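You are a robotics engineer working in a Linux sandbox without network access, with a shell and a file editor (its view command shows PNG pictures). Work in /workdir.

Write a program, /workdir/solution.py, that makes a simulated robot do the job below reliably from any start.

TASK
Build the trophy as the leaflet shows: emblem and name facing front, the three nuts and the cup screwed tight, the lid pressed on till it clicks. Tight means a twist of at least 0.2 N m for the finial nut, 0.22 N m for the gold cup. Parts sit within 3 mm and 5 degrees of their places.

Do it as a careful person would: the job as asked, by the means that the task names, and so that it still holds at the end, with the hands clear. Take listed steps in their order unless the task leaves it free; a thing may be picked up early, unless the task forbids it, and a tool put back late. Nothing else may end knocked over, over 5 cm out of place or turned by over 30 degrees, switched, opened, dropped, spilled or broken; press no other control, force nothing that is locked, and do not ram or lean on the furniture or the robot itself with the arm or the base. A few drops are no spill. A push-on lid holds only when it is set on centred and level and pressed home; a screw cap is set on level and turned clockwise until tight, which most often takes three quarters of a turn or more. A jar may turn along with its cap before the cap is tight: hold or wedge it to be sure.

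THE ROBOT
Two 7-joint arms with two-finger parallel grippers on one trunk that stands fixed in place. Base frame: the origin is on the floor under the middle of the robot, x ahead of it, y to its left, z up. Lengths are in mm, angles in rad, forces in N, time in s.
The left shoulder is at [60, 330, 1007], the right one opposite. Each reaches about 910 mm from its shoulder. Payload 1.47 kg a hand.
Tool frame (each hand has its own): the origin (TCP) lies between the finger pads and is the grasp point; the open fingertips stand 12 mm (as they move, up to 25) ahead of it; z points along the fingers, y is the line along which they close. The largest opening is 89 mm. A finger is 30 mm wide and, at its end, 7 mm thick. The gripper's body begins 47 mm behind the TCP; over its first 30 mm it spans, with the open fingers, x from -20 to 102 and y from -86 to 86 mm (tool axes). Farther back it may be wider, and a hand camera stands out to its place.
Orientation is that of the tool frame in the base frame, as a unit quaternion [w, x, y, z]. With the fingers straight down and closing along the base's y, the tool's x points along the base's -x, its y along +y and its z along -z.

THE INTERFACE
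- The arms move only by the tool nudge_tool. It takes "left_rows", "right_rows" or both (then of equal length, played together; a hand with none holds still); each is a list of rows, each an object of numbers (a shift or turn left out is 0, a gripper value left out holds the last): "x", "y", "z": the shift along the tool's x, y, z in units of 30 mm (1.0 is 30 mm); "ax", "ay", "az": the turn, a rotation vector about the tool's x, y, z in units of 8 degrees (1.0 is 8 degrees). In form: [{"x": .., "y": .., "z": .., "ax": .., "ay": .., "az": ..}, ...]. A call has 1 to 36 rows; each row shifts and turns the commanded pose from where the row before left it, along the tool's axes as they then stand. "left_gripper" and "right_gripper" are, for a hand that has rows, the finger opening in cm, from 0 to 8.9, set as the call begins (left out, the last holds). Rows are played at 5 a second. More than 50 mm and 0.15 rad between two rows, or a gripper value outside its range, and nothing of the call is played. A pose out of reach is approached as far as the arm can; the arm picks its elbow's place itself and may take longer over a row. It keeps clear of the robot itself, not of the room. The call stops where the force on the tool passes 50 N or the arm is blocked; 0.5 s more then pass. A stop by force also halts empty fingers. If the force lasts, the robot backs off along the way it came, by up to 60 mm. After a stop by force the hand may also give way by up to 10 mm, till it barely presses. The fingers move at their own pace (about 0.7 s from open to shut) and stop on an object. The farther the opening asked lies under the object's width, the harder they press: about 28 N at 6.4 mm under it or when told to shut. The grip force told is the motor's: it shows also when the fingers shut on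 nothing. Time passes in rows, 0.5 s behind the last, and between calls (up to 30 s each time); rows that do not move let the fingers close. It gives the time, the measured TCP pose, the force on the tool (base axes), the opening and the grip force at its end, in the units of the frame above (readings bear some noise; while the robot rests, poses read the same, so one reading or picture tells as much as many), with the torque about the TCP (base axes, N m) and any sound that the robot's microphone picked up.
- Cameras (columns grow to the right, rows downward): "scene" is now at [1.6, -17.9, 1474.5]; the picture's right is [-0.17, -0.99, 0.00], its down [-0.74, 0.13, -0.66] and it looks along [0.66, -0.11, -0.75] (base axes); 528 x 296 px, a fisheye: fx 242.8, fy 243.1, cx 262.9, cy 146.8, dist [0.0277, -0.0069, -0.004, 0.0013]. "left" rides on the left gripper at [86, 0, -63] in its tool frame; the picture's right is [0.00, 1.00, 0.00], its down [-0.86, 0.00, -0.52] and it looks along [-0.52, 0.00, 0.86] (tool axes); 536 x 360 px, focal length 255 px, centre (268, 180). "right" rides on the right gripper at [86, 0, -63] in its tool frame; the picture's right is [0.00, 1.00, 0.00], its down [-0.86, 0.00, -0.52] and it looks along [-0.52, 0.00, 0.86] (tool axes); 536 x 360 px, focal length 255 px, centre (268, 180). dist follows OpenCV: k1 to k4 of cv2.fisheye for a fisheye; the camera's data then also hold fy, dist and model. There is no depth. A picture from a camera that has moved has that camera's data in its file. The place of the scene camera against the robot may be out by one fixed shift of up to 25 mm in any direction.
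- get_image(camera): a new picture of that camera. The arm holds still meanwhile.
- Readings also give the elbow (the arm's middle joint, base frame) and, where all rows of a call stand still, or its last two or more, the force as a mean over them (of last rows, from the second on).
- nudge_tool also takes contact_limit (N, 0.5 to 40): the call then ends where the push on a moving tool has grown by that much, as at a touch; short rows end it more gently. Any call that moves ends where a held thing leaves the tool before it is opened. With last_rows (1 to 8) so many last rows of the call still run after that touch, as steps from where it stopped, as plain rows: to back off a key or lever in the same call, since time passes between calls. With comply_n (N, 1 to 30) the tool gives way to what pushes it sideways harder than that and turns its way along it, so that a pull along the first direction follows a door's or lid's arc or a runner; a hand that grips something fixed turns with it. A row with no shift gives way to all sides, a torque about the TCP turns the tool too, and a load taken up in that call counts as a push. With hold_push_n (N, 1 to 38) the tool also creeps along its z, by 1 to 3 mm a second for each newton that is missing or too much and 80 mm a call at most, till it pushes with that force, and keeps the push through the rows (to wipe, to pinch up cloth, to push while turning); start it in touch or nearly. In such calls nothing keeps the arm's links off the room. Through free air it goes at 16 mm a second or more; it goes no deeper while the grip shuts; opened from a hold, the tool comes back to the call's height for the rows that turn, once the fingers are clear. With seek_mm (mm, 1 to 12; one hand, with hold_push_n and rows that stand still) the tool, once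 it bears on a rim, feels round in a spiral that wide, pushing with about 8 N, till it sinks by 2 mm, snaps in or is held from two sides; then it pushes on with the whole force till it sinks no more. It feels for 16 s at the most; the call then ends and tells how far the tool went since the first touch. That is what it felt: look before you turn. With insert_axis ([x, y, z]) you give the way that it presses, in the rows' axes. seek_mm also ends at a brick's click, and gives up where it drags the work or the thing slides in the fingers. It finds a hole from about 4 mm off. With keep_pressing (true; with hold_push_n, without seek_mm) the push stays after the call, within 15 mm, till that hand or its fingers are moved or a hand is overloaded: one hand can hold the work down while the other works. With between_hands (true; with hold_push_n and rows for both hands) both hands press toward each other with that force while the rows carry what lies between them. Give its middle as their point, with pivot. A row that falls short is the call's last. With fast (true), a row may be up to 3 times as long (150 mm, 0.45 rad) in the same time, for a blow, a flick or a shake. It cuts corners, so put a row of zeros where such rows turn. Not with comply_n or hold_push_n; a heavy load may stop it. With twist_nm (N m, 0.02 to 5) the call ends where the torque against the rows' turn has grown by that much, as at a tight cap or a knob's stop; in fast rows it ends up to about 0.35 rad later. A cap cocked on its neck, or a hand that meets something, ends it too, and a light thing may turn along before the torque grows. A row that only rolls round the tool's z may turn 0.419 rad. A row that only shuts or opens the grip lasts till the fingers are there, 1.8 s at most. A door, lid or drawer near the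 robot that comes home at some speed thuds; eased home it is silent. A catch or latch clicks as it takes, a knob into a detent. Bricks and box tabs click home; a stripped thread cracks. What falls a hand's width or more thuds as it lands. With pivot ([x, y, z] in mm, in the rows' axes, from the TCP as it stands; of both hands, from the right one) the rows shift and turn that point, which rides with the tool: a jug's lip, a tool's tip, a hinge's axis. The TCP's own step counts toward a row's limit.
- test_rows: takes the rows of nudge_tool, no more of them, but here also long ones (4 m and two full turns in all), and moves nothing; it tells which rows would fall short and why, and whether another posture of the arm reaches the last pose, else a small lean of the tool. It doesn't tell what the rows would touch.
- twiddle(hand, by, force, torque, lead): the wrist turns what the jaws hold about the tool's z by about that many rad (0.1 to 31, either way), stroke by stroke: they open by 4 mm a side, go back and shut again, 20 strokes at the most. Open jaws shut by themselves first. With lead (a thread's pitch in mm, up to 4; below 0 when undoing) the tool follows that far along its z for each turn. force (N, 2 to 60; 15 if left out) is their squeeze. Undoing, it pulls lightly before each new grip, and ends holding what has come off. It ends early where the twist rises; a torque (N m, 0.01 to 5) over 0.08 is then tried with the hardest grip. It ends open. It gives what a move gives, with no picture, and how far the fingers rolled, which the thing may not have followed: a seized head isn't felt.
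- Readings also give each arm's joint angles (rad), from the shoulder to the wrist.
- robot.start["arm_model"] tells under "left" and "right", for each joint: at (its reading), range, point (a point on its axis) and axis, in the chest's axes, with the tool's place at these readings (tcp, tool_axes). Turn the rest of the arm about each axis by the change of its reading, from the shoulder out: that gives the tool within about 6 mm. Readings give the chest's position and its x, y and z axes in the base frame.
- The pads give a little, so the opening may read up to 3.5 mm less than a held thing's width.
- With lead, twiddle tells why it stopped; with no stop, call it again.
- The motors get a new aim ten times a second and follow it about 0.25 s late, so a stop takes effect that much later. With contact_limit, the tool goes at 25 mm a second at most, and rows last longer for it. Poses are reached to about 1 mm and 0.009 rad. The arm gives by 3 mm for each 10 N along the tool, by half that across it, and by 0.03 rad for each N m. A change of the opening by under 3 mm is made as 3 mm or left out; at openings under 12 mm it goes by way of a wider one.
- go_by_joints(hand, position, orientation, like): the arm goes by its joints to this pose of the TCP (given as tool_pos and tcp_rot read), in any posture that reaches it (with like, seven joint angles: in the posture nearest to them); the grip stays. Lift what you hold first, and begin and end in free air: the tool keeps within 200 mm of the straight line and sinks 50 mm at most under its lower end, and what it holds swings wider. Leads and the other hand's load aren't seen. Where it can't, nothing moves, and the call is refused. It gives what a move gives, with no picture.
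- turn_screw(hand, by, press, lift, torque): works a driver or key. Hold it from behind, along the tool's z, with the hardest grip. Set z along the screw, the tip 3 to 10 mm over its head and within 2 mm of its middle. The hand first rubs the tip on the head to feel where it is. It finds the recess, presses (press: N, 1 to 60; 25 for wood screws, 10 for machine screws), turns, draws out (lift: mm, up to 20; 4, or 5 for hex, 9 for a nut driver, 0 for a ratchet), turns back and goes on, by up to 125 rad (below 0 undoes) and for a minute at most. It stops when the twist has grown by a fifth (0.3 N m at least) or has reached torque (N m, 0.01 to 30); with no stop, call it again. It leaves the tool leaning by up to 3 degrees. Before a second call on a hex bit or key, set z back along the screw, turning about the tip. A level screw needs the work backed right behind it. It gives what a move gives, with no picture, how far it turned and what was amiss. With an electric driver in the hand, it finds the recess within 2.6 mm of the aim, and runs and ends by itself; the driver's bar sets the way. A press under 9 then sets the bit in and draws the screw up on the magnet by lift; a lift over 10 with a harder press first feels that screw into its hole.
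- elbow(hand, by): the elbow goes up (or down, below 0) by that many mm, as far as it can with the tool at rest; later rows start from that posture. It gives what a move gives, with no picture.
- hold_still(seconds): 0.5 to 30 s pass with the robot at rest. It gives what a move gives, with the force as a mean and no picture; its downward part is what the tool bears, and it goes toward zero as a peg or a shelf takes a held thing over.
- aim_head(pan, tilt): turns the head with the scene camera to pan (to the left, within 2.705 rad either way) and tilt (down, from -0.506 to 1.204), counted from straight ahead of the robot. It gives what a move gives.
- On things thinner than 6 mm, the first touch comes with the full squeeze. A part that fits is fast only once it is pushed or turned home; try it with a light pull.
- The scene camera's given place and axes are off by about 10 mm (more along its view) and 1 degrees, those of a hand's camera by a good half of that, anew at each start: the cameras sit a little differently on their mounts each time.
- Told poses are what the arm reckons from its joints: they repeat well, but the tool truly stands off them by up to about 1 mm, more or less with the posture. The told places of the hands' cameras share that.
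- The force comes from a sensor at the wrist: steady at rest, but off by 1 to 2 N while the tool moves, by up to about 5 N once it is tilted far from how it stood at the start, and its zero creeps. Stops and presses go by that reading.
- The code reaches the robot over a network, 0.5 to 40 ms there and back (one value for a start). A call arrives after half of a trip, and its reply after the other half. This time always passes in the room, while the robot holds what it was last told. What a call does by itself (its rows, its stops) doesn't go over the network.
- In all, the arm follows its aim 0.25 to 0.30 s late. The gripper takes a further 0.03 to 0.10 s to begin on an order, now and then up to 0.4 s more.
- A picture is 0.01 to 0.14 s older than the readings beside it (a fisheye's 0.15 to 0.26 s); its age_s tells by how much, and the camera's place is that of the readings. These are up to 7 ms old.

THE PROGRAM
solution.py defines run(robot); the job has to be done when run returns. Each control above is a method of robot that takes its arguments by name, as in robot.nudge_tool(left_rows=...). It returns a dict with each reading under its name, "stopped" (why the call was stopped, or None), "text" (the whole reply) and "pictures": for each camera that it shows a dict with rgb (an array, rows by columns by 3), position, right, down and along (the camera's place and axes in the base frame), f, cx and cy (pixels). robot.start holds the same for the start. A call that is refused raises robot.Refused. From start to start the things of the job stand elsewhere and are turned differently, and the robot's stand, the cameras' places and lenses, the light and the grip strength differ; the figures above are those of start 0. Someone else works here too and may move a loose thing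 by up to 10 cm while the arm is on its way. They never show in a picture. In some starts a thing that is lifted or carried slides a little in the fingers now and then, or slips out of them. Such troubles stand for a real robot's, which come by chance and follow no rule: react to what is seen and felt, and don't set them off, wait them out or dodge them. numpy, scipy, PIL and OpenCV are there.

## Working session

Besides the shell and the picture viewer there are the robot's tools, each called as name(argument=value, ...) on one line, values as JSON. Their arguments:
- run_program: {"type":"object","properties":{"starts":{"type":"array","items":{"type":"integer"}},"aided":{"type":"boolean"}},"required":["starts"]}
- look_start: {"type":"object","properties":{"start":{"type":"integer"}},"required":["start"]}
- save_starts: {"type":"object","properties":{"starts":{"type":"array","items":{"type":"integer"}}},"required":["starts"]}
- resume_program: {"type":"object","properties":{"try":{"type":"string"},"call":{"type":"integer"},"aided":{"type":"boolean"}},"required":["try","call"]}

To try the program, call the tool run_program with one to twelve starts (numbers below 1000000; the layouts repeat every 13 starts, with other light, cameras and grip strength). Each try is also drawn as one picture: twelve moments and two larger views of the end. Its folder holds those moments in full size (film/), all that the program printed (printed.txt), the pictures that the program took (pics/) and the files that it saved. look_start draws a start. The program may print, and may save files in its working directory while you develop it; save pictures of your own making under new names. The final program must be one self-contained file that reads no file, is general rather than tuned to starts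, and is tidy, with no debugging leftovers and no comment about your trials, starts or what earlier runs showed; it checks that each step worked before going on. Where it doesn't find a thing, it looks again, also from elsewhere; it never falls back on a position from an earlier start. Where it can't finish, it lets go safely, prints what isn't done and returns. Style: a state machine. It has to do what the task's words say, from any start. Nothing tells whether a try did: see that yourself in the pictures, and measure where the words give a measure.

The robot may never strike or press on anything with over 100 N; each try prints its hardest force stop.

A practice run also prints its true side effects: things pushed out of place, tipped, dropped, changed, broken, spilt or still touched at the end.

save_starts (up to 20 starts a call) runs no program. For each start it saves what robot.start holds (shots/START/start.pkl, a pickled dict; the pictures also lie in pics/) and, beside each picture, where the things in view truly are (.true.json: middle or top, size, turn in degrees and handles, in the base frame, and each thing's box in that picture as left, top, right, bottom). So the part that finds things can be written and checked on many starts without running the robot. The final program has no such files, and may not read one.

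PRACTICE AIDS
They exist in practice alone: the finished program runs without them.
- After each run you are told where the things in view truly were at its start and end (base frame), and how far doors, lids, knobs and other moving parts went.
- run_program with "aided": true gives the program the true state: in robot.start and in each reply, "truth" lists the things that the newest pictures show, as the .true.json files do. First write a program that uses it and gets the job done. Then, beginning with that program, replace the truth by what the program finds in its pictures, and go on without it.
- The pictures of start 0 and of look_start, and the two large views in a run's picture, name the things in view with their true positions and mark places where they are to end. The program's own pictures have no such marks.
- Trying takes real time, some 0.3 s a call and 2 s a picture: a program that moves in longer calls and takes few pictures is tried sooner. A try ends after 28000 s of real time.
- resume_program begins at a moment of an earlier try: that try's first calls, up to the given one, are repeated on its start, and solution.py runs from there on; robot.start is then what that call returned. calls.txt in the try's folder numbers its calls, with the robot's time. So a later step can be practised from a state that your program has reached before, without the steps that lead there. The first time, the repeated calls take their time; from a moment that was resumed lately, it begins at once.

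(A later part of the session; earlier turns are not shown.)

View /workdir/runs/065_start181/film.png

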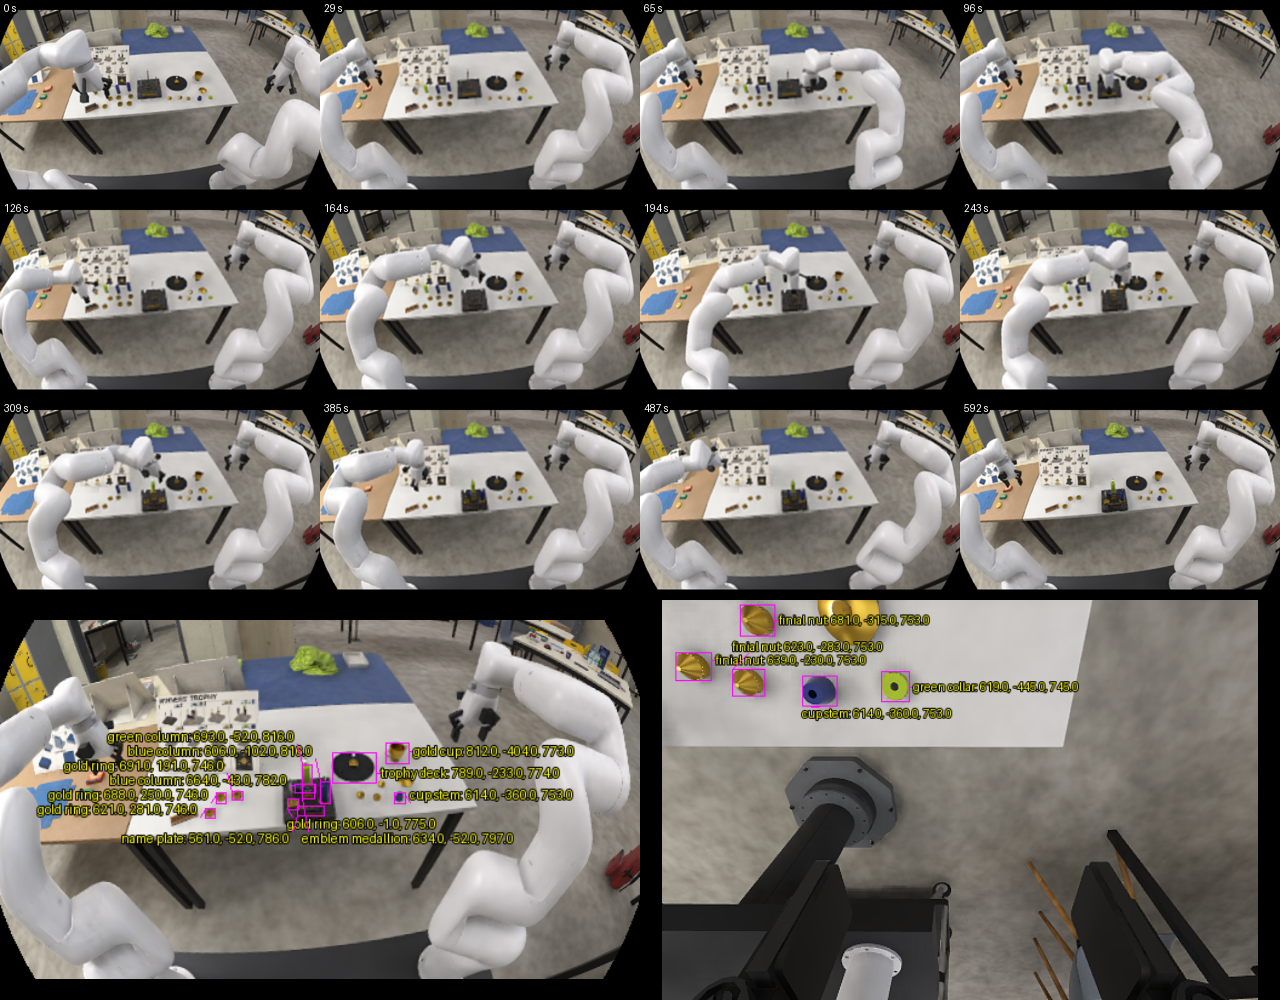

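```bash
cd /workdir && cat src/f_job.py
```

```text
# ---------------------------------------------------------------- the job

# Views for the left hand, as (place, azimuth, tilt); the right hand takes their mirror images.
SURVEY = [((720, 400, 1010), 5, 31), ((720, 140, 1010), -15, 25), ((640, 230, 930), -85, 12),
          ((640, 260, 930), 70, 12), ((780, 280, 930), 0, 34), ((690, 300, 930), 0, 0)]
SEARCH = [((620, 520, 960), 0, 10), ((770, 470, 950), 20, 34), ((590, 300, 960), 0, 0), ((590, 130, 950), -30, 0),
          ((760, 120, 950), -40, 34), ((580, 40, 930), -80, 10)]
HOPS = [(0, 0), (1.2, 0), (-1.2, 0), (0, 0), (0, 1.4), (0, -1.4), (1.2, 1.4), (1.2, -1.4), (-1.2, -1.4), (-1.2, 1.4),
        (2.4, 0), (-2.4, 0), (0, 3), (0, -3), (0, 4.6), (0, -4.6)]
PITCH = 1.25
CREEP = 1.2  # dragged sideways, the base lags: the pads creep along its frame
LOOSE_TWIST, SNUG_TWIST = 0.05, 0.13  # N m: what a running thread takes, and the rise that shows its end
NUT_TWISTS = 0.3, 0.3, 0.25, 0.25, 0.22, 0.22  # the task asks for 0.2; weak fingers slip before the higher ones
CUP_TWISTS = np.linspace(0.28, 0.23, 30)  # likewise, for the 0.22 that it asks of the cup
CUP_PACE = 5.5  # degrees a row; the wrist stops late, and a fast one would wrench the trophy round by its tight cup
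CUP_YAW = -81  # degrees: how the cup stands at the end of its thread, if that took where the cup was set on
COLLAR_TOUCH = Pose(-COLLAR.radius * X, pointing(0, 57)) @ Pose((-15, 0, -fingertip(1)))  # the tool, from its middle
COLLAR_SIDES = 95, -45  # the azimuths at which the right hand gets under the cup
LID_PUSH = 44  # N
TIPPED = 11  # degrees: as far as the slot lets the name plate lean
PLATE_VIEW = Pose((-105, 0, 50), pointing(0, 42))  # the tool, from the plate's foot: to look at it,
PLATE_ENDS = Pose(30 * Z, pointing(0, 65)) @ Pose((7 - fingertip(80)) * Z)  # and to hold it by its ends
MOST_DETOURS, MOST_STROKES = 24, 16  # for one step
SURE_BRUSHES, MOST_BRUSHES = 3, 10  # to the collar: till a cup that feels tight counts as tight at any yaw; in all
MOST_TOUCHES = 4  # to the finished trophy


class Builder:
    """The state machine: each state does one piece of the job, checks it, and returns the next state."""

    def __init__(self, robot):
        self.robot, self.bench = robot, Bench()
        self.arms = Arm(robot, 'left'), Arm(robot, 'right')
        self.arm = self.arms[0]  # the one at work; the other one rests
        self.plan = None
        self.fastened = False  # the part that has been left at its seat needs nothing more
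        self.located_by = None  # the arm whose camera last placed the base
        self.fresh = False  # nothing has been moved since the last survey
        self.snagged = False  # the cup feels tight, but its handles show that it has not come all the way round
        self.plate_lean = None
        self.detours = self.searches = self.strokes = self.brushes = 0

    def run(self):
        state = self.ready
        while state:
            try:
                state = state()
            except (Trouble, self.robot.Refused) as trouble:
                print('Setback:', trouble)
                self.detours += 1
                if isinstance(trouble, Slip):
                    state = self.lose
                else:
                    state = self.recover if self.detours <= MOST_DETOURS else self.give_up

    # ------------------------------------------------------------ moving and looking

    def use(self, arm):
        if arm is not self.arm:
            self.travel(self.arm.rest)
            self.arm = arm
        return arm

    def travel(self, goal, opening=None):
        arm = self.arm
        if arm.contorted and not arm.load:
            self.straighten()
        rise, rest = self.bench.route(arm, goal, opening or arm.opening)
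        if opening and rise:
            arm.follow(rise)
            rise = []
        arm.follow(rise + rest, opening)

    def straighten(self):
        """Takes the arm up high and into its usual posture."""
        arm = self.arm
        high = Pose((*arm.aim.p[:2], self.bench.table + 380), arm.aim.R)
        arm.play([arm.within_reach(pose) for pose in arm.line(high, 25)])
        arm.go_by_joints(arm.rest.shifted(100 * Z))

    def look_from(self, pose):
        """A picture from this pose, or from as near above it as there is room."""
        obstacles = self.bench.obstacles()
        poses = (self.arm.within_reach(pose.shifted(lift * Z)) for lift in range(0, 300, 15))
        self.travel(next((p for p in poses if clearance(p, 89, obstacles) > 20), self.arm.rest), 89)
        return self.arm.look()

    def locate(self):
        """Places the base anew, by a look from above it. Returns that view."""
        arm, bench = self.arm, self.bench
        base, *parts = bench.trophy + bench.on_seat
        top = max(thing.skin[:, 2].max() for thing in [base] + parts)
        guide = next((part for part in parts if part.shape is DECK), base)
        covers = bench.solids(part for part in parts if part is not guide and part.middle[2] > guide.pose.p[2])
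        for aside in 0, -50, 50:
            view = self.look_from(Pose((*base.pose.p[:2], top + 60), pointing(arm.radial(base.pose.p) + aside, 17)))
            trial = Thing(guide.shape, guide.pose)
            (share, seen), = fit([view], [trial], [freedom(x=5, y=5, rz=4 * (guide is base))], (10, 6, 3, 2), covers)
            if share > 0.45 and seen > 40:
                break
        else:
            raise Trouble(f'the {guide.shape.name} is not where it was')
        if guide is base:
            base.pose = trial.pose
        else:
            shift = (trial.pose.p - base.pose.p) * (1, 1, 0)
            bench.deck_shift = shift / max(flat(shift), 1)
            base.pose = base.pose.shifted(shift - bench.deck_shift)
        self.located_by = arm
        return view

    def look_at_seat(self):
        """Places the base anew. Returns that view, and the part at its seat, turned as the view shows it."""
        view = self.locate()
        part, = self.bench.on_seat
        if part.shape is CUP:
            blinds = {view: view.hidden()}
            part = max(all_ways_round(part, 5), key=lambda cup: coverage(cup, blinds))
        return view, part

    def seek(self, spot):
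        """Takes a close look at a spot from three sides; says whether one of the missing things is there."""
        bench = self.bench
        arm = self.use(min(self.arms, key=lambda a: flat(spot - a.shoulder) - 60 * (a is self.arm)))
        axes = [pointing(arm.radial(spot) + aside, tilt) for aside, tilt in ((-115, 0), (0, 8), (115, 0))]
        if azimuth_of(arm.aim) > arm.radial(spot):
            axes.reverse()
        views = [self.look_from(Pose(spot - R @ (-13, 0, 100), R)) for R in axes]
        least = 0.55 if spot[0] < bench.depth(spot[1]) else 0.7  # the leaflet bears pictures of the parts
        thing = examine(views, spot, bench.lacking(), bench.known, bench.table, least)
        found = thing is not None and bench.add(thing)
        if not found:
            bench.dead_ends.append(spot)
        return found

    def check_zone(self, view, zone):
        if not self.fresh and strays(view, zone, self.bench.solids()):
            raise Trouble('something has been put in the way')

    def check_hold(self):
        """Looks whether a tall part has swung round in the fingers, and if so, takes over how it sits now."""
        arm, seen = self.arm, self.arm.held
        if seen.shape.height > 30 and seen.shape not in (DECK, LID):
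            (share, _), = fit([arm.look()], [seen], [freedom(x=3, z=3, ry=4, axes=arm.pose.R)], spans=(10, 6, 3, 2))
            if share > 0.7 and np.linalg.norm(rotvec(seen.pose.R.T @ arm.held.pose.R)) > math.radians(5):
                arm.load.pose = arm.pose.inverse @ seen.pose
                return False
        return True

    def above_place(self):
        arm = self.arm
        return (arm.pose @ (arm.load.pose if arm.load else self.plan.hold)).p[2] - self.plan.place.p[2]

    def over_place(self, height):
        """The tool's pose that holds the part at this height above its place."""
        return (self.plan.place @ self.arm.load.pose.inverse).shifted(height * Z)

    def find_slot(self, entry, drop):
        """Lets the held part down into a slot; where it meets the rim, it tries again a little to the side."""
        arm, rim = self.arm, entry
        for offset in HOPS:
            arm.settle(self.over_place(rim + 4).shifted(self.plan.place.R @ (*offset, 0)), within=0.4)
            arm.lower(rim + 4 - drop + 2 * (not drop), 4, 1)
            if self.above_place() < rim - 3.5:
                return True
            rim = max(rim, self.above_place())
            arm.nudge(4 * Z)
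        return False

    def withstands_pull(self):
        """Pulls lightly on the gripped part; says whether it is fast."""
        arm, height = self.arm, self.arm.pose.p[2]
        arm.nudge(7 * Z)
        fast = arm.pose.p[2] < height + 1.5
        if fast:
            arm.nudge(-5.5 * Z)
        return fast

    def wind_nut(self):
        """Turns a nut by as much as the wrist can roll; says whether it is still loose."""
        arm, width = self.arm, self.plan.grip.width
        least, most = arm.azimuths(arm.aim.p)
        arm.spin(most - 4 - azimuth_of(arm.aim), grip=width + 8)
        stroke = azimuth_of(arm.aim) - least - 2
        return arm.spin(-stroke, stroke / 360 * PITCH, width - 20, twist_nm=SNUG_TWIST)

    def wind_cup(self):
        """Turns the cup by up to half a turn; says whether it is still loose."""
        arm, grip, start = self.arm, self.plan.grip, self.arm.aim
        end = arm.azimuths(start.p)[1] - 195
        if azimuth_of(start) < end + 10:  # the fingers go back over its handles
            back = [Pose(start.p + 22 * Z, turn(Z, angle) @ start.R) for angle in np.linspace(0, 180, 9)]
            arm.play([start] * 3 + back, grip.width + grip.play)
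            if arm.lower(22 + PITCH / 2, 5, 6):
                raise Trouble('the fingers do not get down beside the cup')
        return arm.spin(end - azimuth_of(arm.aim), 0, grip.width - 20, CUP_PACE, twist_nm=SNUG_TWIST)

    def let_go(self, opening, lift):
        arm = self.arm
        if arm.load:
            self.bench.last_held[arm.load.shape], arm.load = arm.held.pose, None
        arm.set_grip(opening)
        arm.move(arm.within_reach(arm.aim.shifted(lift * Z)))

    # ------------------------------------------------------------ states: finding out what to do

    def ready(self):
        for arm in self.arms:
            arm.go_by_joints(arm.rest)
        return self.take_stock

    def take_stock(self):
        """Looks over the table with both hands' cameras, and from more places while something is missing."""
        bench, views = self.bench, []
        for stations in SURVEY, SEARCH:
            for arm in sorted(self.arms, key=lambda a: a is not self.arm):
                self.use(arm)
                views += [self.look_from(Pose((x, y * arm.side, z), pointing(azimuth * arm.side, tilt)))
                          for (x, y, z), azimuth, tilt in stations]
                if not arm.mount.known:
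                    own = [view for view in views if view.mount is arm.mount]
                    bench.table = calibrate(own, bench.table) or bench.table
            if all(arm.mount.known for arm in self.arms):
                bench.review(views)
            if bench.base and bench.lacking():
                spots = clues(views, bench.known, bench.resting_places())
                for spot in sorted(spots, key=lambda s: sum(flat(s - other) < 20 for other in bench.dead_ends))[:4]:
                    if bench.lacking() and all(flat(spot - thing.middle) > 15 for thing in bench.fallen()):
                        self.seek(spot)
            if not bench.lacking():
                break
        if bench.base is None:
            raise Trouble('the base is not to be seen')
        self.fresh, self.located_by = True, None
        return self.inspect

    def inspect(self):
        """Looks at the trophy; a step counts as done when its part is seen at its seat."""
        bench, step = self.bench, self.bench.step
        bench.seated = bench.seated and step.shape in bench.missing()
        if bench.seated:
            view, part = self.look_at_seat()
            if not shows([view], part, least=1.15 - 0.15 * self.fastened):
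                if not self.fresh:
                    raise Trouble(f'the {step.name} is not to be seen at its seat')
                bench.seated = self.fastened
            elif step.shape is CUP and self.fastened and self.brushes < SURE_BRUSHES:
                self.fastened = -15 < wrap(part.pose.yaw - bench.base.pose.yaw - CUP_YAW, CUP.period) < 5
                self.snagged = not self.fastened
        if bench.seated and not self.fastened and step.finish in ('screw', 'press'):
            return self.regrip
        if bench.seated:
            print('Fitted:', step.name)
            bench.fitted.append(step)
            self.detours = self.searches = 0
        bench.seated = self.fastened = False
        return self.check_plate if bench.complete else self.choose

    def choose(self):
        """Decides what comes next: to stand up what has fallen, make room, bring the base near, or fit a part."""
        bench, arms, step = self.bench, self.arms, self.bench.step
        bench.passing = []
        if self.detours > MOST_DETOURS:
            return self.give_up
        for thing in bench.fallen():
            self.plan = plan_righting(bench, arms, thing) or plan_freeing(bench, arms, thing)
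            if self.plan:
                return self.fetch
        if not bench.base_placed:
            self.plan = plan_shift(bench, arms, bench.in_the_way())
            return self.fetch if self.plan else self.drag
        spares = [thing for thing in bench.spares(step.shape) if thing not in bench.fallen()]
        wedged = [thing for thing in bench.fallen() if thing.bottom > bench.table + SLAB_TOP - 1]
        if wedged or not spares:
            self.searches += 1
            if self.searches > 3:
                print(f'A {wedged[0].shape.name} lies on the trophy where the fingers cannot get at it.' if wedged
                      else f'The {step.name} is not to be found, or cannot be taken where it lies.')
                return self.give_up
            return self.take_stock
        self.plan = (plan_step(bench, arms, step, spares) or plan_shift(bench, arms, spares)
                     or plan_righting(bench, arms, spares[0]) or plan_freeing(bench, arms, spares[0]))
        if not self.plan:
            raise Trouble(f'there is no way to take the {step.name}')
        if self.plan.step and self.located_by is not self.use(self.plan.arm):
            self.locate()
        return self.fetch

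    # ------------------------------------------------------------ states: handling

    def drag(self):
        """Draws the base to the work place by the frame of its slot."""
        arm, bench = self.use(self.arms[1]), self.bench
        self.check_zone(self.locate(), bench.sweep())
        base = bench.base
        tool = base.pose @ Pose((SLOT_X, 0, SLAB_TOP + 1 + fingertip(15)), pointing(-90))
        self.travel(tool.shifted(25 * Z), 32)
        if not shows([arm.look()], base):
            raise Trouble('the base has been moved')
        tool = base.pose @ Pose((SLOT_X, 0, SLAB_TOP + 1 + fingertip(15)), pointing(-90))
        arm.move(tool.shifted(20 * Z))
        arm.lower(20, 6, 4)
        if arm.pose.p[2] > tool.p[2] + 3:
            raise Trouble('the fingers met something above the slot')
        arm.set_grip(5)
        if abs(arm.opening - 14) > 4:
            raise Trouble('the fingers missed the slot')
        hold = arm.pose.inverse @ base.pose
        goal = upright(base.pose.p + (WORK - base.pose.p) * (1, CREEP, 0)) @ hold.inverse
        self.fresh = False
        if arm.play(arm.line(goal, 6)):
            for _ in range(2):
                arm.nudge(np.clip(goal.p - arm.pose.p, -6, 6) * (1, 1, 0))
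        arm.nudge(arm.pose.p - arm.aim.p)
        moved = arm.pose @ hold
        base.pose = upright(base.pose.p + (moved.p - base.pose.p) * (1, 1 / CREEP, 0), moved.yaw)
        self.let_go(32, 25)
        self.detours += 1
        bench.drags += 1
        self.locate()
        return self.choose

    def fetch(self):
        """Takes the planned thing, and draws it back from the table's edge before it lifts it high."""
        plan, bench = self.plan, self.bench
        arm, thing, grip = self.use(plan.arm), plan.thing, plan.grip
        self.travel(plan.tool.shifted(PICK_HOVER * Z), grip.opening)
        view = arm.look()
        if not bench.confirm([view], thing):
            raise Trouble(f'the {thing.shape.name} is not where it was')
        self.check_zone(view, bench.zone(thing.middle, thing.shape.radius + 45))
        tool, self.fresh = plan.tool, False
        arm.move(tool.shifted(40 * Z))
        arm.lower(arm.pose.p[2] - tool.p[2], 5, 5)
        if arm.pose.p[2] > tool.p[2] + 3:
            raise Trouble(f'the fingers met something on their way down to the {thing.shape.name}')
        arm.set_grip(grip.width - 8)
        if abs(arm.opening - grip.width) > 2.8:
            raise Trouble(f'the fingers missed the {thing.shape.name}')
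        hold = arm.pose.inverse @ plan.part
        hold = Pose((hold.p[0], plan.hold.p[1], hold.p[2]), plan.hold.R if grip.square else hold.R)
        arm.take(Thing(thing.shape, hold))
        bench.forget(thing)
        low = arm.aim.shifted(15 * Z)
        back = bench.off_the_brink(arm, low)
        arm.follow([low] + arm.line(back, 20, low) + arm.line(back.shifted(25 * Z), 15, back))
        return self.offer if plan.step else self.set_down

    def set_down(self):
        """Puts the held part on the table, and looks how it has come to rest."""
        arm = self.arm
        self.detours += 1
        self.travel(self.over_place(PICK_HOVER))
        self.check_hold()
        arm.move(self.over_place(25))
        if not arm.lower(35, 4, 3) or self.above_place() > 12:
            raise Trouble(f'the {arm.load.shape.name} did not come to rest')
        thing, = self.bench.passing = [arm.held]
        self.let_go(self.plan.grip.opening, PICK_HOVER)
        if not self.seek(thing.middle):
            raise Trouble(f'the {thing.shape.name} is not where it was set down')
        return self.choose

    def offer(self):
        """Brings the held part over its seat."""
        plan, step = self.plan, self.plan.step
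        plan.place = self.bench.seat(step, min(step.yaws, key=lambda yaw: abs(wrap(
            yaw + self.bench.base.pose.yaw - plan.place.yaw))))
        self.travel(self.over_place(step.entry + SEAT_HOVER))
        if not self.check_hold():
            raise Trouble(f'the {step.name} has slid in the fingers')
        self.arm.settle(self.over_place(step.entry + 8))
        finishes = {'slot': self.slot_in, 'slide': self.slide_on, 'screw': self.start_thread, 'press': self.press}
        return finishes[step.finish]

    def leave_on_seat(self):
        step, grip = self.plan.step, self.plan.grip
        self.bench.seated = self.fastened = True
        self.let_go(grip.width + grip.play, step.entry + SEAT_HOVER - self.above_place())
        return self.inspect

    def slot_in(self):
        step = self.plan.step
        if not self.find_slot(step.entry, step.drop):
            raise Trouble(f'the {step.name} does not go into its slot')
        return self.leave_on_seat

    def slide_on(self):
        """Lets the part down over its rod, feeling for the way where it meets the rod's end."""
        arm, step = self.arm, self.plan.step
        if arm.lower(16, 5, 1.5):
            arm.play([arm.aim], hold_push_n=8, seek_mm=4, insert_axis=(arm.aim.R.T @ -Z).tolist())
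        if self.above_place() > step.entry - 5:
            raise Trouble(f'the {step.name} does not go on')
        for _ in range(4):
            before = self.above_place()
            if before < step.drop + 2:
                break
            arm.nudge(0.3 * arm.force * (1, 1, 0) + 1.5 * Z)
            arm.lower(before - step.drop + 1.5 + 2 * (not step.drop), 6, 3)
            if self.above_place() > before - 1:
                break
        return self.leave_on_seat

    def start_thread(self):
        """Sets the part on its thread and turns it till a light pull shows that the thread has taken."""
        arm, step = self.arm, self.plan.step
        for offset in [(0, 0)] + [2.2 * turn(Z, angle)[:2, 0] for angle in (0, 180, 90, 270)]:
            if flat(offset):
                arm.settle(self.over_place(step.entry + 8).shifted((*offset, 0)))
            arm.lower(17, 4, 1)
            arm.nudge(-1.5 * Z)
            stroke = min(azimuth_of(arm.aim) - arm.azimuths(arm.aim.p)[0], 280)
            arm.spin(-stroke, stroke / 360 * PITCH)
            if self.withstands_pull():
                arm.load, self.bench.seated, self.strokes = None, True, 0
                return self.wind
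            arm.spin(stroke)
        raise Trouble(f'the thread of the {step.name} does not take')

    def wind(self):
        """Gives the part one stroke down its thread; once the twist rises, it is to be tightened."""
        step = self.plan.step
        self.strokes += 1
        if self.strokes > MOST_STROKES:
            raise Trouble(f'the {step.name} does not get tight')
        if step.shape is CUP:
            return self.wind if self.wind_cup() else self.tighten_cup
        return self.wind if self.wind_nut() else self.tighten_nut

    def tighten_nut(self):
        """Turns a nut on with the hardest grip, till the wrist feels the twist that is asked for."""
        for twist in NUT_TWISTS:
            self.arm.twiddle(by=0.9, force=25, torque=twist, lead=PITCH)
            if 'torque asked for' in self.arm.stopped:
                if twist == NUT_TWISTS[-1]:  # and as much more as the fingers carry
                    self.arm.twiddle(by=0.5, force=25, torque=NUT_TWISTS[0], lead=PITCH)
                return self.leave_tight
        return self.wind

    def tighten_cup(self):
        """Turns the cup on by small steps. At its seat the twist grows gently; a sudden rise is only a snag."""
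        arm, width = self.arm, self.plan.grip.width
        arm.set_grip(width + 8)
        zero, peaks = arm.moment[2], []
        arm.spin(7, grip=width - 20)
        for least in CUP_TWISTS:
            arm.spin(-1.2 if peaks else -3.6)
            peaks.append(max(arm.moment[2] - zero, LOOSE_TWIST, *peaks))
            if len(peaks) > 2 and peaks[-1] > 2 * peaks[-3] + SNUG_TWIST:
                return self.ease_collar
            if len(peaks) > 2 and peaks[-2] >= least:
                return self.leave_tight
        return self.wind

    def ease_collar(self):
        """Frees the cup from the loose collar that it has caught on: a fingertip brushes the collar round a little."""
        grip = self.plan.grip
        self.arm.spin(10)
        self.let_go(grip.width + grip.play, 30)
        self.brushes, self.snagged = self.brushes + 1, False
        if self.brushes > MOST_BRUSHES:
            return self.give_up
        arm = self.use(self.arms[1])
        self.locate()
        collar = upright(self.bench.trophy[-1].middle, COLLAR_SIDES[self.brushes % len(COLLAR_SIDES)])
        far, near, beyond = (collar @ COLLAR_TOUCH.shifted(depth * X) for depth in (-62, -12, 4))
        self.travel(far, 1)
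        arm.settle(near)
        arm.play(arm.line(beyond, 2), contact_limit=3)
        arm.aim = arm.pose
        arm.nudge(collar.R @ (1, 6, 0))
        arm.move(far)
        return self.inspect

    def leave_tight(self):
        """Lets go of a part that has become tight, and checks that it has come down to its seat."""
        step, grip, height = self.plan.step, self.plan.grip, self.above_place()
        self.let_go(grip.width + grip.play, step.entry + SEAT_HOVER)
        if height > 4:
            raise Trouble(f'the {step.name} has stuck above its seat')
        self.fastened = True
        return self.inspect

    def press(self):
        """Sets the lid on and presses it straight down till it clicks."""
        arm = self.arm
        weight = arm.force * 1
        arm.lower(17, 5, 1)
        touch = arm.aim
        while not self.fastened and arm.force[2] - weight[2] < LID_PUSH and touch.p[2] - arm.aim.p[2] < 45:
            arm.nudge(0.3 * (arm.force - weight) * (1, 1, 0) - 4 * Z)
            self.fastened = 'snap' in arm.text or 'click' in arm.text
        arm.play(arm.line(Pose((*touch.p[:2], arm.pose.p[2]), touch.R), 12))
        if not self.fastened:
            raise Trouble('the lid does not click')
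        return self.leave_on_seat

    def regrip(self):
        """Takes hold again of a part that sits at its seat and is not yet fastened; a loose one is set on anew."""
        plan, bench = self.plan, self.bench
        arm, grip = self.use(plan.arm), plan.grip
        _, part = self.look_at_seat()
        azimuth = wrap(part.pose.yaw + 90 - 30, 180) + 30 if part.shape is CUP else -120
        tool = arm.within_reach(grip.tool(part.pose.shifted(2 * Z), azimuth, 0))
        if part.shape is LID:
            tool = (plan.place @ plan.hold.inverse).shifted(2 * Z)
        self.travel(tool.shifted(20 * Z), grip.width + grip.play)
        self.fresh = False
        if arm.lower(20, 5, 4):
            raise Trouble(f'the fingers do not get down beside the {plan.step.name}')
        arm.set_grip(grip.width - 8)
        bench.seated = abs(arm.opening - grip.width) < 4
        if not bench.seated:
            raise Trouble(f'the {plan.step.name} is not at its seat')
        if self.withstands_pull():
            self.strokes = 0
            return self.leave_on_seat if part.shape is LID else self.ease_collar if self.snagged else self.wind
        arm.take(Thing(part.shape, plan.hold))
        bench.seated = False
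        raise Trouble(f'the {plan.step.name} lay loose on its seat')

    # ------------------------------------------------------------ states: mending and ending

    def check_plate(self):
        """Looks whether a jolt has tipped the name plate in its slot."""
        arm = self.use(self.arms[1])
        if self.located_by is not arm:
            self.locate()
        seat = self.bench.seat(STEPS[0])
        if flat(arm.aim.p - seat(PLATE_VIEW.p)) > 10:
            self.travel(seat @ PLATE_VIEW, 89)
        arm.move(seat @ PLATE_VIEW)  # the wrist bends further here than it may in travel
        self.plate_lean = lean_in_slot(arm.look(), seat)
        if abs(self.plate_lean) < TIPPED / 2:
            return self.park
        self.detours += 1
        return self.right_plate if self.detours <= MOST_TOUCHES else self.give_up

    def right_plate(self):
        """Takes the name plate by its ends, from under the deck's edge, and rocks it upright on its foot."""
        arm, seat = self.arm, self.bench.seat(STEPS[0])
        tool = seat @ Pose(R=turn(Y, math.copysign(TIPPED, self.plate_lean))) @ PLATE_ENDS
        arm.settle(tool @ Pose(-35 * Z))
        if arm.play(arm.line(tool, 4), contact_limit=5):
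            arm.set_grip(76)
            arm.move(seat @ PLATE_ENDS)
        return self.back_off

    def back_off(self):
        """Opens the hand and, if it is under the deck's edge, draws it out."""
        arm = self.arm
        arm.set_grip(89)
        if tilt_of(arm.aim.R) > tilt_of(PLATE_VIEW.R) + 6:
            arm.follow([arm.aim @ Pose(-35 * Z), self.bench.seat(STEPS[0]) @ PLATE_VIEW])
        return self.check_plate

    def lose(self):
        """Opens the hand that a part has slipped from. Just over its seat, the part may have dropped onto that."""
        plan = self.plan
        self.bench.seated = bool(plan.step) and flat(self.arm.held.pose.p - plan.place.p) < 15
        self.let_go(plan.grip.width + plan.grip.play, 10)
        return self.take_stock

    def recover(self):
        """Takes a held part back to where it was; with empty hands, looks at everything anew."""
        arm, bench, plan = self.arm, self.bench, self.plan
        if bench.complete:
            return self.back_off if self.detours <= MOST_TOUCHES else self.give_up
        if plan:
            bench.failures.append(plan.stance)
        if arm.load:
            if flat(arm.held.pose.p - plan.place.p) < 30:
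                clear = plan.step.entry + SEAT_HOVER if plan.step else PICK_HOVER
                arm.move(arm.aim.shifted(max(clear - self.above_place(), 0) * Z))
            if arm.contorted:
                self.straighten()
            tried = flat(plan.place.p - plan.part.p) < 1
            plan.place = tried and spot_for(bench, self.arms, plan) or plan.part
            plan.step, self.located_by = None, None
            return self.set_down
        arm.set_grip(max(arm.opening + 10, plan.grip.width + plan.grip.play if plan else 0))
        if plan:
            bench.doubt(plan.thing)
        return self.take_stock

    def park(self):
        self.travel(self.arm.rest)
        print('The trophy is built.')

    def give_up(self):
        """Lets go where nothing falls far, and tells what is left."""
        arm = self.arm
        left = [step.name for step in STEPS[len(self.bench.fitted):]]
        print('Not done:', ', '.join(left) or 'making sure that the name plate stands upright')
        try:
            if arm.load:
                arm.lower(arm.held.pose.p[2] - self.bench.table + 5, 4, 5)
                self.let_go(arm.opening + 12, PICK_HOVER)
            self.travel(arm.rest)
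        except (Trouble, self.robot.Refused) as trouble:
            print('The hand stays where it is:', trouble)


def run(robot):
    Builder(robot).run()
```

```bash
cd /workdir/runs/065_start181 && ls; ls pics | wc -l; ls pics | grep png | tr '\n' ' ' | cut -c1-1500; echo; sed -n 150,215p calls.txt | cut -c1-220
```

```text
calls.txt
film
film.png
pics
printed.txt
solution.py
190
000_left.png 000_right.png 000_scene.png 005_left.png 007_left.png 010_left.png 012_left.png 015_left.png 017_left.png 021_right.png 023_right.png 026_right.png 028_right.png 031_right.png 033_right.png 036_right.png 051_right.png 053_right.png 056_right.png 058_right.png 061_right.png 075_right.png 079_left.png 082_left.png 089_left.png 117_left.png 119_left.png 126_left.png 148_left.png 150_left.png 165_left.png 168_left.png 181_left.png 184_left.png 197_left.png 199_left.png 206_left.png 215_left.png 217_left.png 223_left.png 235_left.png 237_left.png 244_left.png 260_left.png 263_left.png 265_left.png 267_left.png 270_left.png 272_left.png 274_left.png 277_right.png 279_right.png 281_right.png 283_right.png 286_right.png 288_right.png 290_right.png 292_right.png 294_right.png 297_right.png 299_right.png 301_right.png 303_right.png 305_right.png 307_right.png 310_left.png 312_left.png 315_left.png 317_left.png 319_left.png 321_left.png 324_left.png 326_left.png 328_left.png 330_left.png 332_left.png 334_left.png 337_right.png 339_right.png 341_right.png 344_right.png 346_right.png 348_right.png 350_right.png 352_right.png 354_right.png 359_right.png 361_right.png 363_right.png 366_left.png 368_left.png 370_left.png 374_left.png 377_left.png 379_left.png 

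150 250.3 s nudge_tool
151 251.2 s nudge_tool
152 253.0 s nudge_tool
153 254.3 s nudge_tool
154 254.3 s get_image
155 257.3 s nudge_tool
156 257.3 s get_image
157 258.3 s nudge_tool
158 260.5 s nudge_tool
159 261.9 s nudge_tool
160 263.7 s nudge_tool
161 266.4 s nudge_tool
162 267.1 s nudge_tool
163 269.6 s nudge_tool
164 276.3 s nudge_tool
165 277.2 s nudge_tool
166 279.1 s nudge_tool
167 280.4 s nudge_tool
168 280.4 s get_image
169 283.8 s nudge_tool
170 283.8 s get_image
171 284.6 s nudge_tool
172 286.9 s nudge_tool
173 288.1 s nudge_tool
174 289.4 s nudge_tool
175 293.0 s nudge_tool
176 293.0 s get_image
177 293.8 s nudge_tool
178 296.5 s nudge_tool
179 297.2 s nudge_tool
180 304.6 s nudge_tool
181 305.5 s nudge_tool
182 307.6 s nudge_tool
183 308.8 s nudge_tool
184 308.8 s get_image
185 311.8 s nudge_tool
186 311.9 s get_image
187 312.6 s nudge_tool
188 315.0 s nudge_tool
189 316.7 s nudge_tool
190 318.0 s nudge_tool
191 321.6 s nudge_tool
192 321.7 s get_image
193 322.5 s nudge_tool
194 323.2 s nudge_tool
195 325.9 s nudge_tool
196 326.7 s nudge_tool
197 333.3 s nudge_tool
198 334.0 s nudge_tool
199 335.5 s nudge_tool
200 336.5 s nudge_tool
201 338.6 s nudge_tool
202 340.5 s nudge_tool
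203 340.6 s get_image
204 343.0 s nudge_tool
205 343.0 s get_image
206 343.9 s nudge_tool
207 346.9 s nudge_tool
208 348.3 s nudge_tool
209 349.7 s nudge_tool
210 352.5 s nudge_tool
211 352.5 s get_image
212 353.3 s nudge_tool
213 354.1 s nudge_tool
214 356.8 s nudge_tool
215 357.5 s nudge_tool
```

```bash
cd /workdir && cat src/d_arm.py
```

```text
# ---------------------------------------------------------------- the arms

class Trouble(Exception):
    """A step went wrong, in a way that a fresh look and another try may mend."""


class Slip(Trouble):
    """The held part has left the fingers."""


def pointing(azimuth, tilt=0):
    """Tool axes: fingers down, the camera toward the azimuth, the fingertips swung toward it by the tilt."""
    return turn(Z, azimuth) @ turn(Y, -tilt) @ np.diag([1.0, -1, -1])


def azimuth_of(pose):
    return wrap(bearing(pose.R[:, 1]) + 90)


def tilt_of(R):
    return math.degrees(math.atan2(R[2, 0], -R[2, 2]))


def between(a, b, share):
    """A pose on the way from a to b; the wrist never rolls through the back, where its joint ends."""
    first, last = azimuth_of(a), azimuth_of(b)
    A, B = turn(Z, -first) @ a.R, turn(Z, -last) @ b.R
    rest = A @ Rotation.from_rotvec(share * rotvec(A.T @ B)).as_matrix()
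    return Pose(a.p + share * (b.p - a.p), turn(Z, first + share * (last - first)) @ rest)


def hand_boxes(opening):
    """The hand as boxes in the tool's frame (middles, half sizes); y counts as its absolute value."""
    half, tip = opening / 2, fingertip(opening)
    spans = np.array([[(-16, 16), (half, half + 8), (tip - 15, tip)],
                      [(-16, 16), (half, half + 14), (tip - 38, tip - 15)],
                      [(-16, 16), (half, half + 26), (tip - 52, tip - 38)],
                      [(-16, 16), (half, half + 38), (tip - 60, tip - 52)],
                      [(-15, 15), (half, half + 44), (tip - 66, tip - 60)],
                      [(-15, 15), (half, half + 50), (tip - 100, tip - 66)],
                      [(-20, 20), (-53, 53), (-77, -47)],
                      [(20, 106), (-16, 16), (-100, -47)],
                      [(-56, -40), (-30, 30), (-130, -88)],
                      [(-40, 40), (-53, 53), (-300, -77)]])
    return spans.mean(2), np.diff(spans, axis=2)[..., 0] / 2


def clearance(tool, opening, points):
    """The least distance from the hand to the points."""
    local = tool.inverse(points)
    local = local[(abs(local[:, :2]) < 135).all(1) & (local[:, 2] < 55)]
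    local[:, 1] = abs(local[:, 1])
    middles, halves = hand_boxes(opening)
    beyond = abs(local[:, None] - middles) - halves
    distances = np.linalg.norm(np.maximum(beyond, 0), axis=2) + np.minimum(beyond.max(2), 0)
    return distances.min(initial=25)


def underhang(R, opening):
    """How far the hand, with these axes, reaches below its TCP; behind the fingertips, with some to spare."""
    middles, halves = hand_boxes(opening)
    lows = middles[:, 0] * R[2, 0] + middles[:, 2] * R[2, 2] - middles[:, 1] * abs(R[2, 1]) - halves @ abs(R[2])
    return -min(lows[0], lows[2:].min() - 4)


class Arm:
    """One arm: its readings, the pose it was last told, its camera and what it holds."""

    POSTURE = [0, 0.2, 0, 1.7, 0, 1.2, 0]
    UPPER, FORE, SPAN = 297.6, 351.2, 638  # the two long links, and the most that the wrist gets from the shoulder
    PACE = 23.5  # degrees: the most that the wrist rolls in a row

    def __init__(self, robot, name):
        self.robot, self.name, self.side = robot, name, 1 if name == 'left' else -1
        self.shoulder = np.array([60, 330 * self.side, 1007])
        self.rest = Pose((590, 520 * self.side, 1020), pointing(0))
        self.mount = Mount()
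        self.load = None  # the held thing, with its pose in the tool's frame
        self.gripped = 0  # the opening on it
        self.read(robot.start)
        self.aim = self.pose

    def read(self, reply):
        w, x, y, z = reply[self.name + '_tcp_rot']
        self.pose = Pose(reply[self.name + '_tool_pos'], Rotation.from_quat([x, y, z, w]).as_matrix())
        self.opening, self.joints = reply[self.name + '_width'], reply[self.name + '_joint angles']
        self.force, self.moment = np.array(reply[self.name + '_force']), np.array(reply[self.name + '_moment'])
        self.stopped, self.text = reply['stopped'] or '', reply['text']

    def look(self):
        return View(self.robot.get_image(camera=self.name)['pictures'][self.name], self.mount, self.pose, self.opening)

    def take(self, load):
        self.load, self.gripped = load, self.opening

    @property
    def held(self):
        return Thing(self.load.shape, self.pose @ self.load.pose)

    @property
    def contorted(self):
        return abs(self.joints[2]) > 1.1 or abs(self.joints[4]) > 2 or self.joints[5] < 0.05

    def wrist(self, pose):
        """Where the wrist stands from the shoulder, for a pose of the tool."""
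        along, out = pose.R[:, 2], (pose.p - self.shoulder) * (1, 1, 0)
        across = out - (out @ along) * along
        return pose.p - 246.6 * along - 76 * across / np.linalg.norm(across) - self.shoulder

    def room(self, pose, opening, points):
        """The least distance from the hand or the wrist to the points."""
        to_wrist = np.linalg.norm(points - self.shoulder - self.wrist(pose), axis=1).min()
        return min(clearance(pose, opening, points), to_wrist - 75)

    def radial(self, point):
        return bearing(point - self.shoulder)

    def azimuths(self, point):
        """The least and the greatest azimuth to which the wrist rolls at a point."""
        return max(self.radial(point) - 148, -167), min(self.radial(point) + 148, 167)

    def underside(self, pose):
        """The direction, square to the forearm, in which the wrist usually bends."""
        wrist = self.wrist(pose)
        span = np.linalg.norm(wrist)
        drop = math.acos(np.clip((self.FORE ** 2 + span ** 2 - self.UPPER ** 2) / (2 * self.FORE * span), -1, 1))
        drop += math.radians(12.75) - math.atan2(wrist[2], flat(wrist))
        return -math.sin(drop) * wrist * (1, 1, 0) / flat(wrist) - math.cos(drop) * Z

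    def spare_bend(self, pose):
        """By how many degrees the wrist stays clear of the straight line, where it would flip."""
        return math.degrees(math.asin(np.clip(pose.R[:, 2] @ self.underside(pose), -1, 1))) - 8

    def slack(self, pose):
        """How far (mm) a pose lies inside the arm's reach."""
        least, most = self.azimuths(pose.p)
        if not least <= azimuth_of(pose) <= most:
            return -1
        return min(self.SPAN - np.linalg.norm(self.wrist(pose)), 3 * self.spare_bend(pose))

    def within_reach(self, pose):
        """The pose, bent down and drawn toward the shoulder as far as it has to be."""
        for _ in range(2):
            axis = np.cross(pose.R[:, 2], self.underside(pose))
            pose = Pose(pose.p, turn(axis / np.linalg.norm(axis), max(-self.spare_bend(pose), 0)) @ pose.R)
        wrist = self.wrist(pose)
        excess = flat(wrist) - math.sqrt(max(self.SPAN ** 2 - wrist[2] ** 2, 0))
        return pose.shifted(-max(excess, 0) * wrist * (1, 1, 0) / flat(wrist))

    def play(self, poses, grip=None, **options):
        """Plays one row for each pose; says whether all were played."""
        if grip is not None:
            options[self.name + '_gripper'] = float(np.clip(grip, 0, 89)) / 10
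        for first in range(0, len(poses), 36):
            rows = []
            for pose in poses[first:first + 36]:
                step = self.aim.inverse @ pose
                values = (*step.p / 30, *rotvec(step.R) / math.radians(8))
                rows.append(dict(zip(('x', 'y', 'z', 'ax', 'ay', 'az'), map(float, values))))
                self.aim = pose
            self.read(self.robot.nudge_tool(**{self.name + '_rows': rows}, **options))
            if "on the row's line" in self.stopped:
                self.aim = Pose((*self.aim.p[:2], self.pose.p[2]), self.aim.R)
            elif self.stopped or 'hold_push_n' in options or 'out of reach' in self.text:
                self.aim = self.pose
            if self.load and abs(self.opening - self.gripped) > 3.5:
                raise Slip(f'the {self.load.shape.name} left the fingers')
            if self.stopped:
                return False
        return True

    def line(self, goal, step, start=None, degrees=7.5):
        """Poses from the start to the goal, at most a step (mm) and so many degrees apart."""
        start = start or self.aim
        swing = abs(azimuth_of(goal) - azimuth_of(start))
        bend = math.degrees(np.linalg.norm(rotvec(between(start, goal, 0.01).R.T @ start.R))) * 100
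        count = math.ceil(max(np.linalg.norm(goal.p - start.p) / step, max(swing, bend) / degrees, 1))
        return [between(start, goal, (i + 1) / count) for i in range(count)]

    def follow(self, poses, grip=None):
        """Goes through free air."""
        rows = [row for a, b in zip([self.aim] + poses, poses) for row in self.line(b, 45, a, 8.4)]
        played = self.play(rows, grip)
        off = rows[-1].inverse @ self.pose
        if not played or np.linalg.norm(off.p) + 100 * np.linalg.norm(rotvec(off.R)) > 12:
            self.aim = self.pose
            raise Trouble(f'the {self.name} arm did not get where it was sent: {self.stopped or "out of reach"}')
        self.aim = between(self.aim, self.pose, 0.3)

    def move(self, goal, step=15):
        self.follow(self.line(goal, step))

    def settle(self, goal, within=0.6):
        """Goes to a pose nearby and takes out what the joints' friction leaves over."""
        self.move(goal, step=12)
        for _ in range(3):
            miss, skew = goal.p - self.pose.p, rotvec(goal.R @ self.pose.R.T)
            if flat(miss) < within and np.linalg.norm(skew) < 0.01:
                break
            self.play([self.aim.twisted(0.7 * miss, 0.5 * skew, self.aim.p)])

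    def lower(self, by, force, step=2.5):
        """Goes straight down till it has gone so far or meets the force; says whether it met it."""
        return not self.play(self.line(self.aim.shifted(-by * Z), step), contact_limit=force)

    def nudge(self, by):
        self.play([self.aim.shifted(by)])

    def spin(self, degrees, sink=0, grip=None, pace=PACE, **options):
        """Rolls the upright hand, once its fingers are at the new opening; says whether it rolled all the way."""
        start, shares = self.aim, np.linspace(0, 1, math.ceil(abs(degrees) / pace) + 1)[1:]
        poses = [Pose(start.p - share * sink * Z, turn(Z, share * degrees) @ start.R) for share in shares]
        return self.play([start] * (0 if grip is None else 3) + poses, grip, **options)

        self.play([self.aim], opening)

    def twiddle(self, **options):
        self.read(self.robot.twiddle(hand=self.name, **options))
        self.aim = self.pose

    def go_by_joints(self, pose):
        x, y, z, w = map(float, Rotation.from_matrix(pose.R).as_quat())
        self.read(self.robot.go_by_joints(hand=self.name, position=pose.p.tolist(), orientation=[w, x, y, z],
                                          like=self.POSTURE))
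        self.aim = self.pose
```

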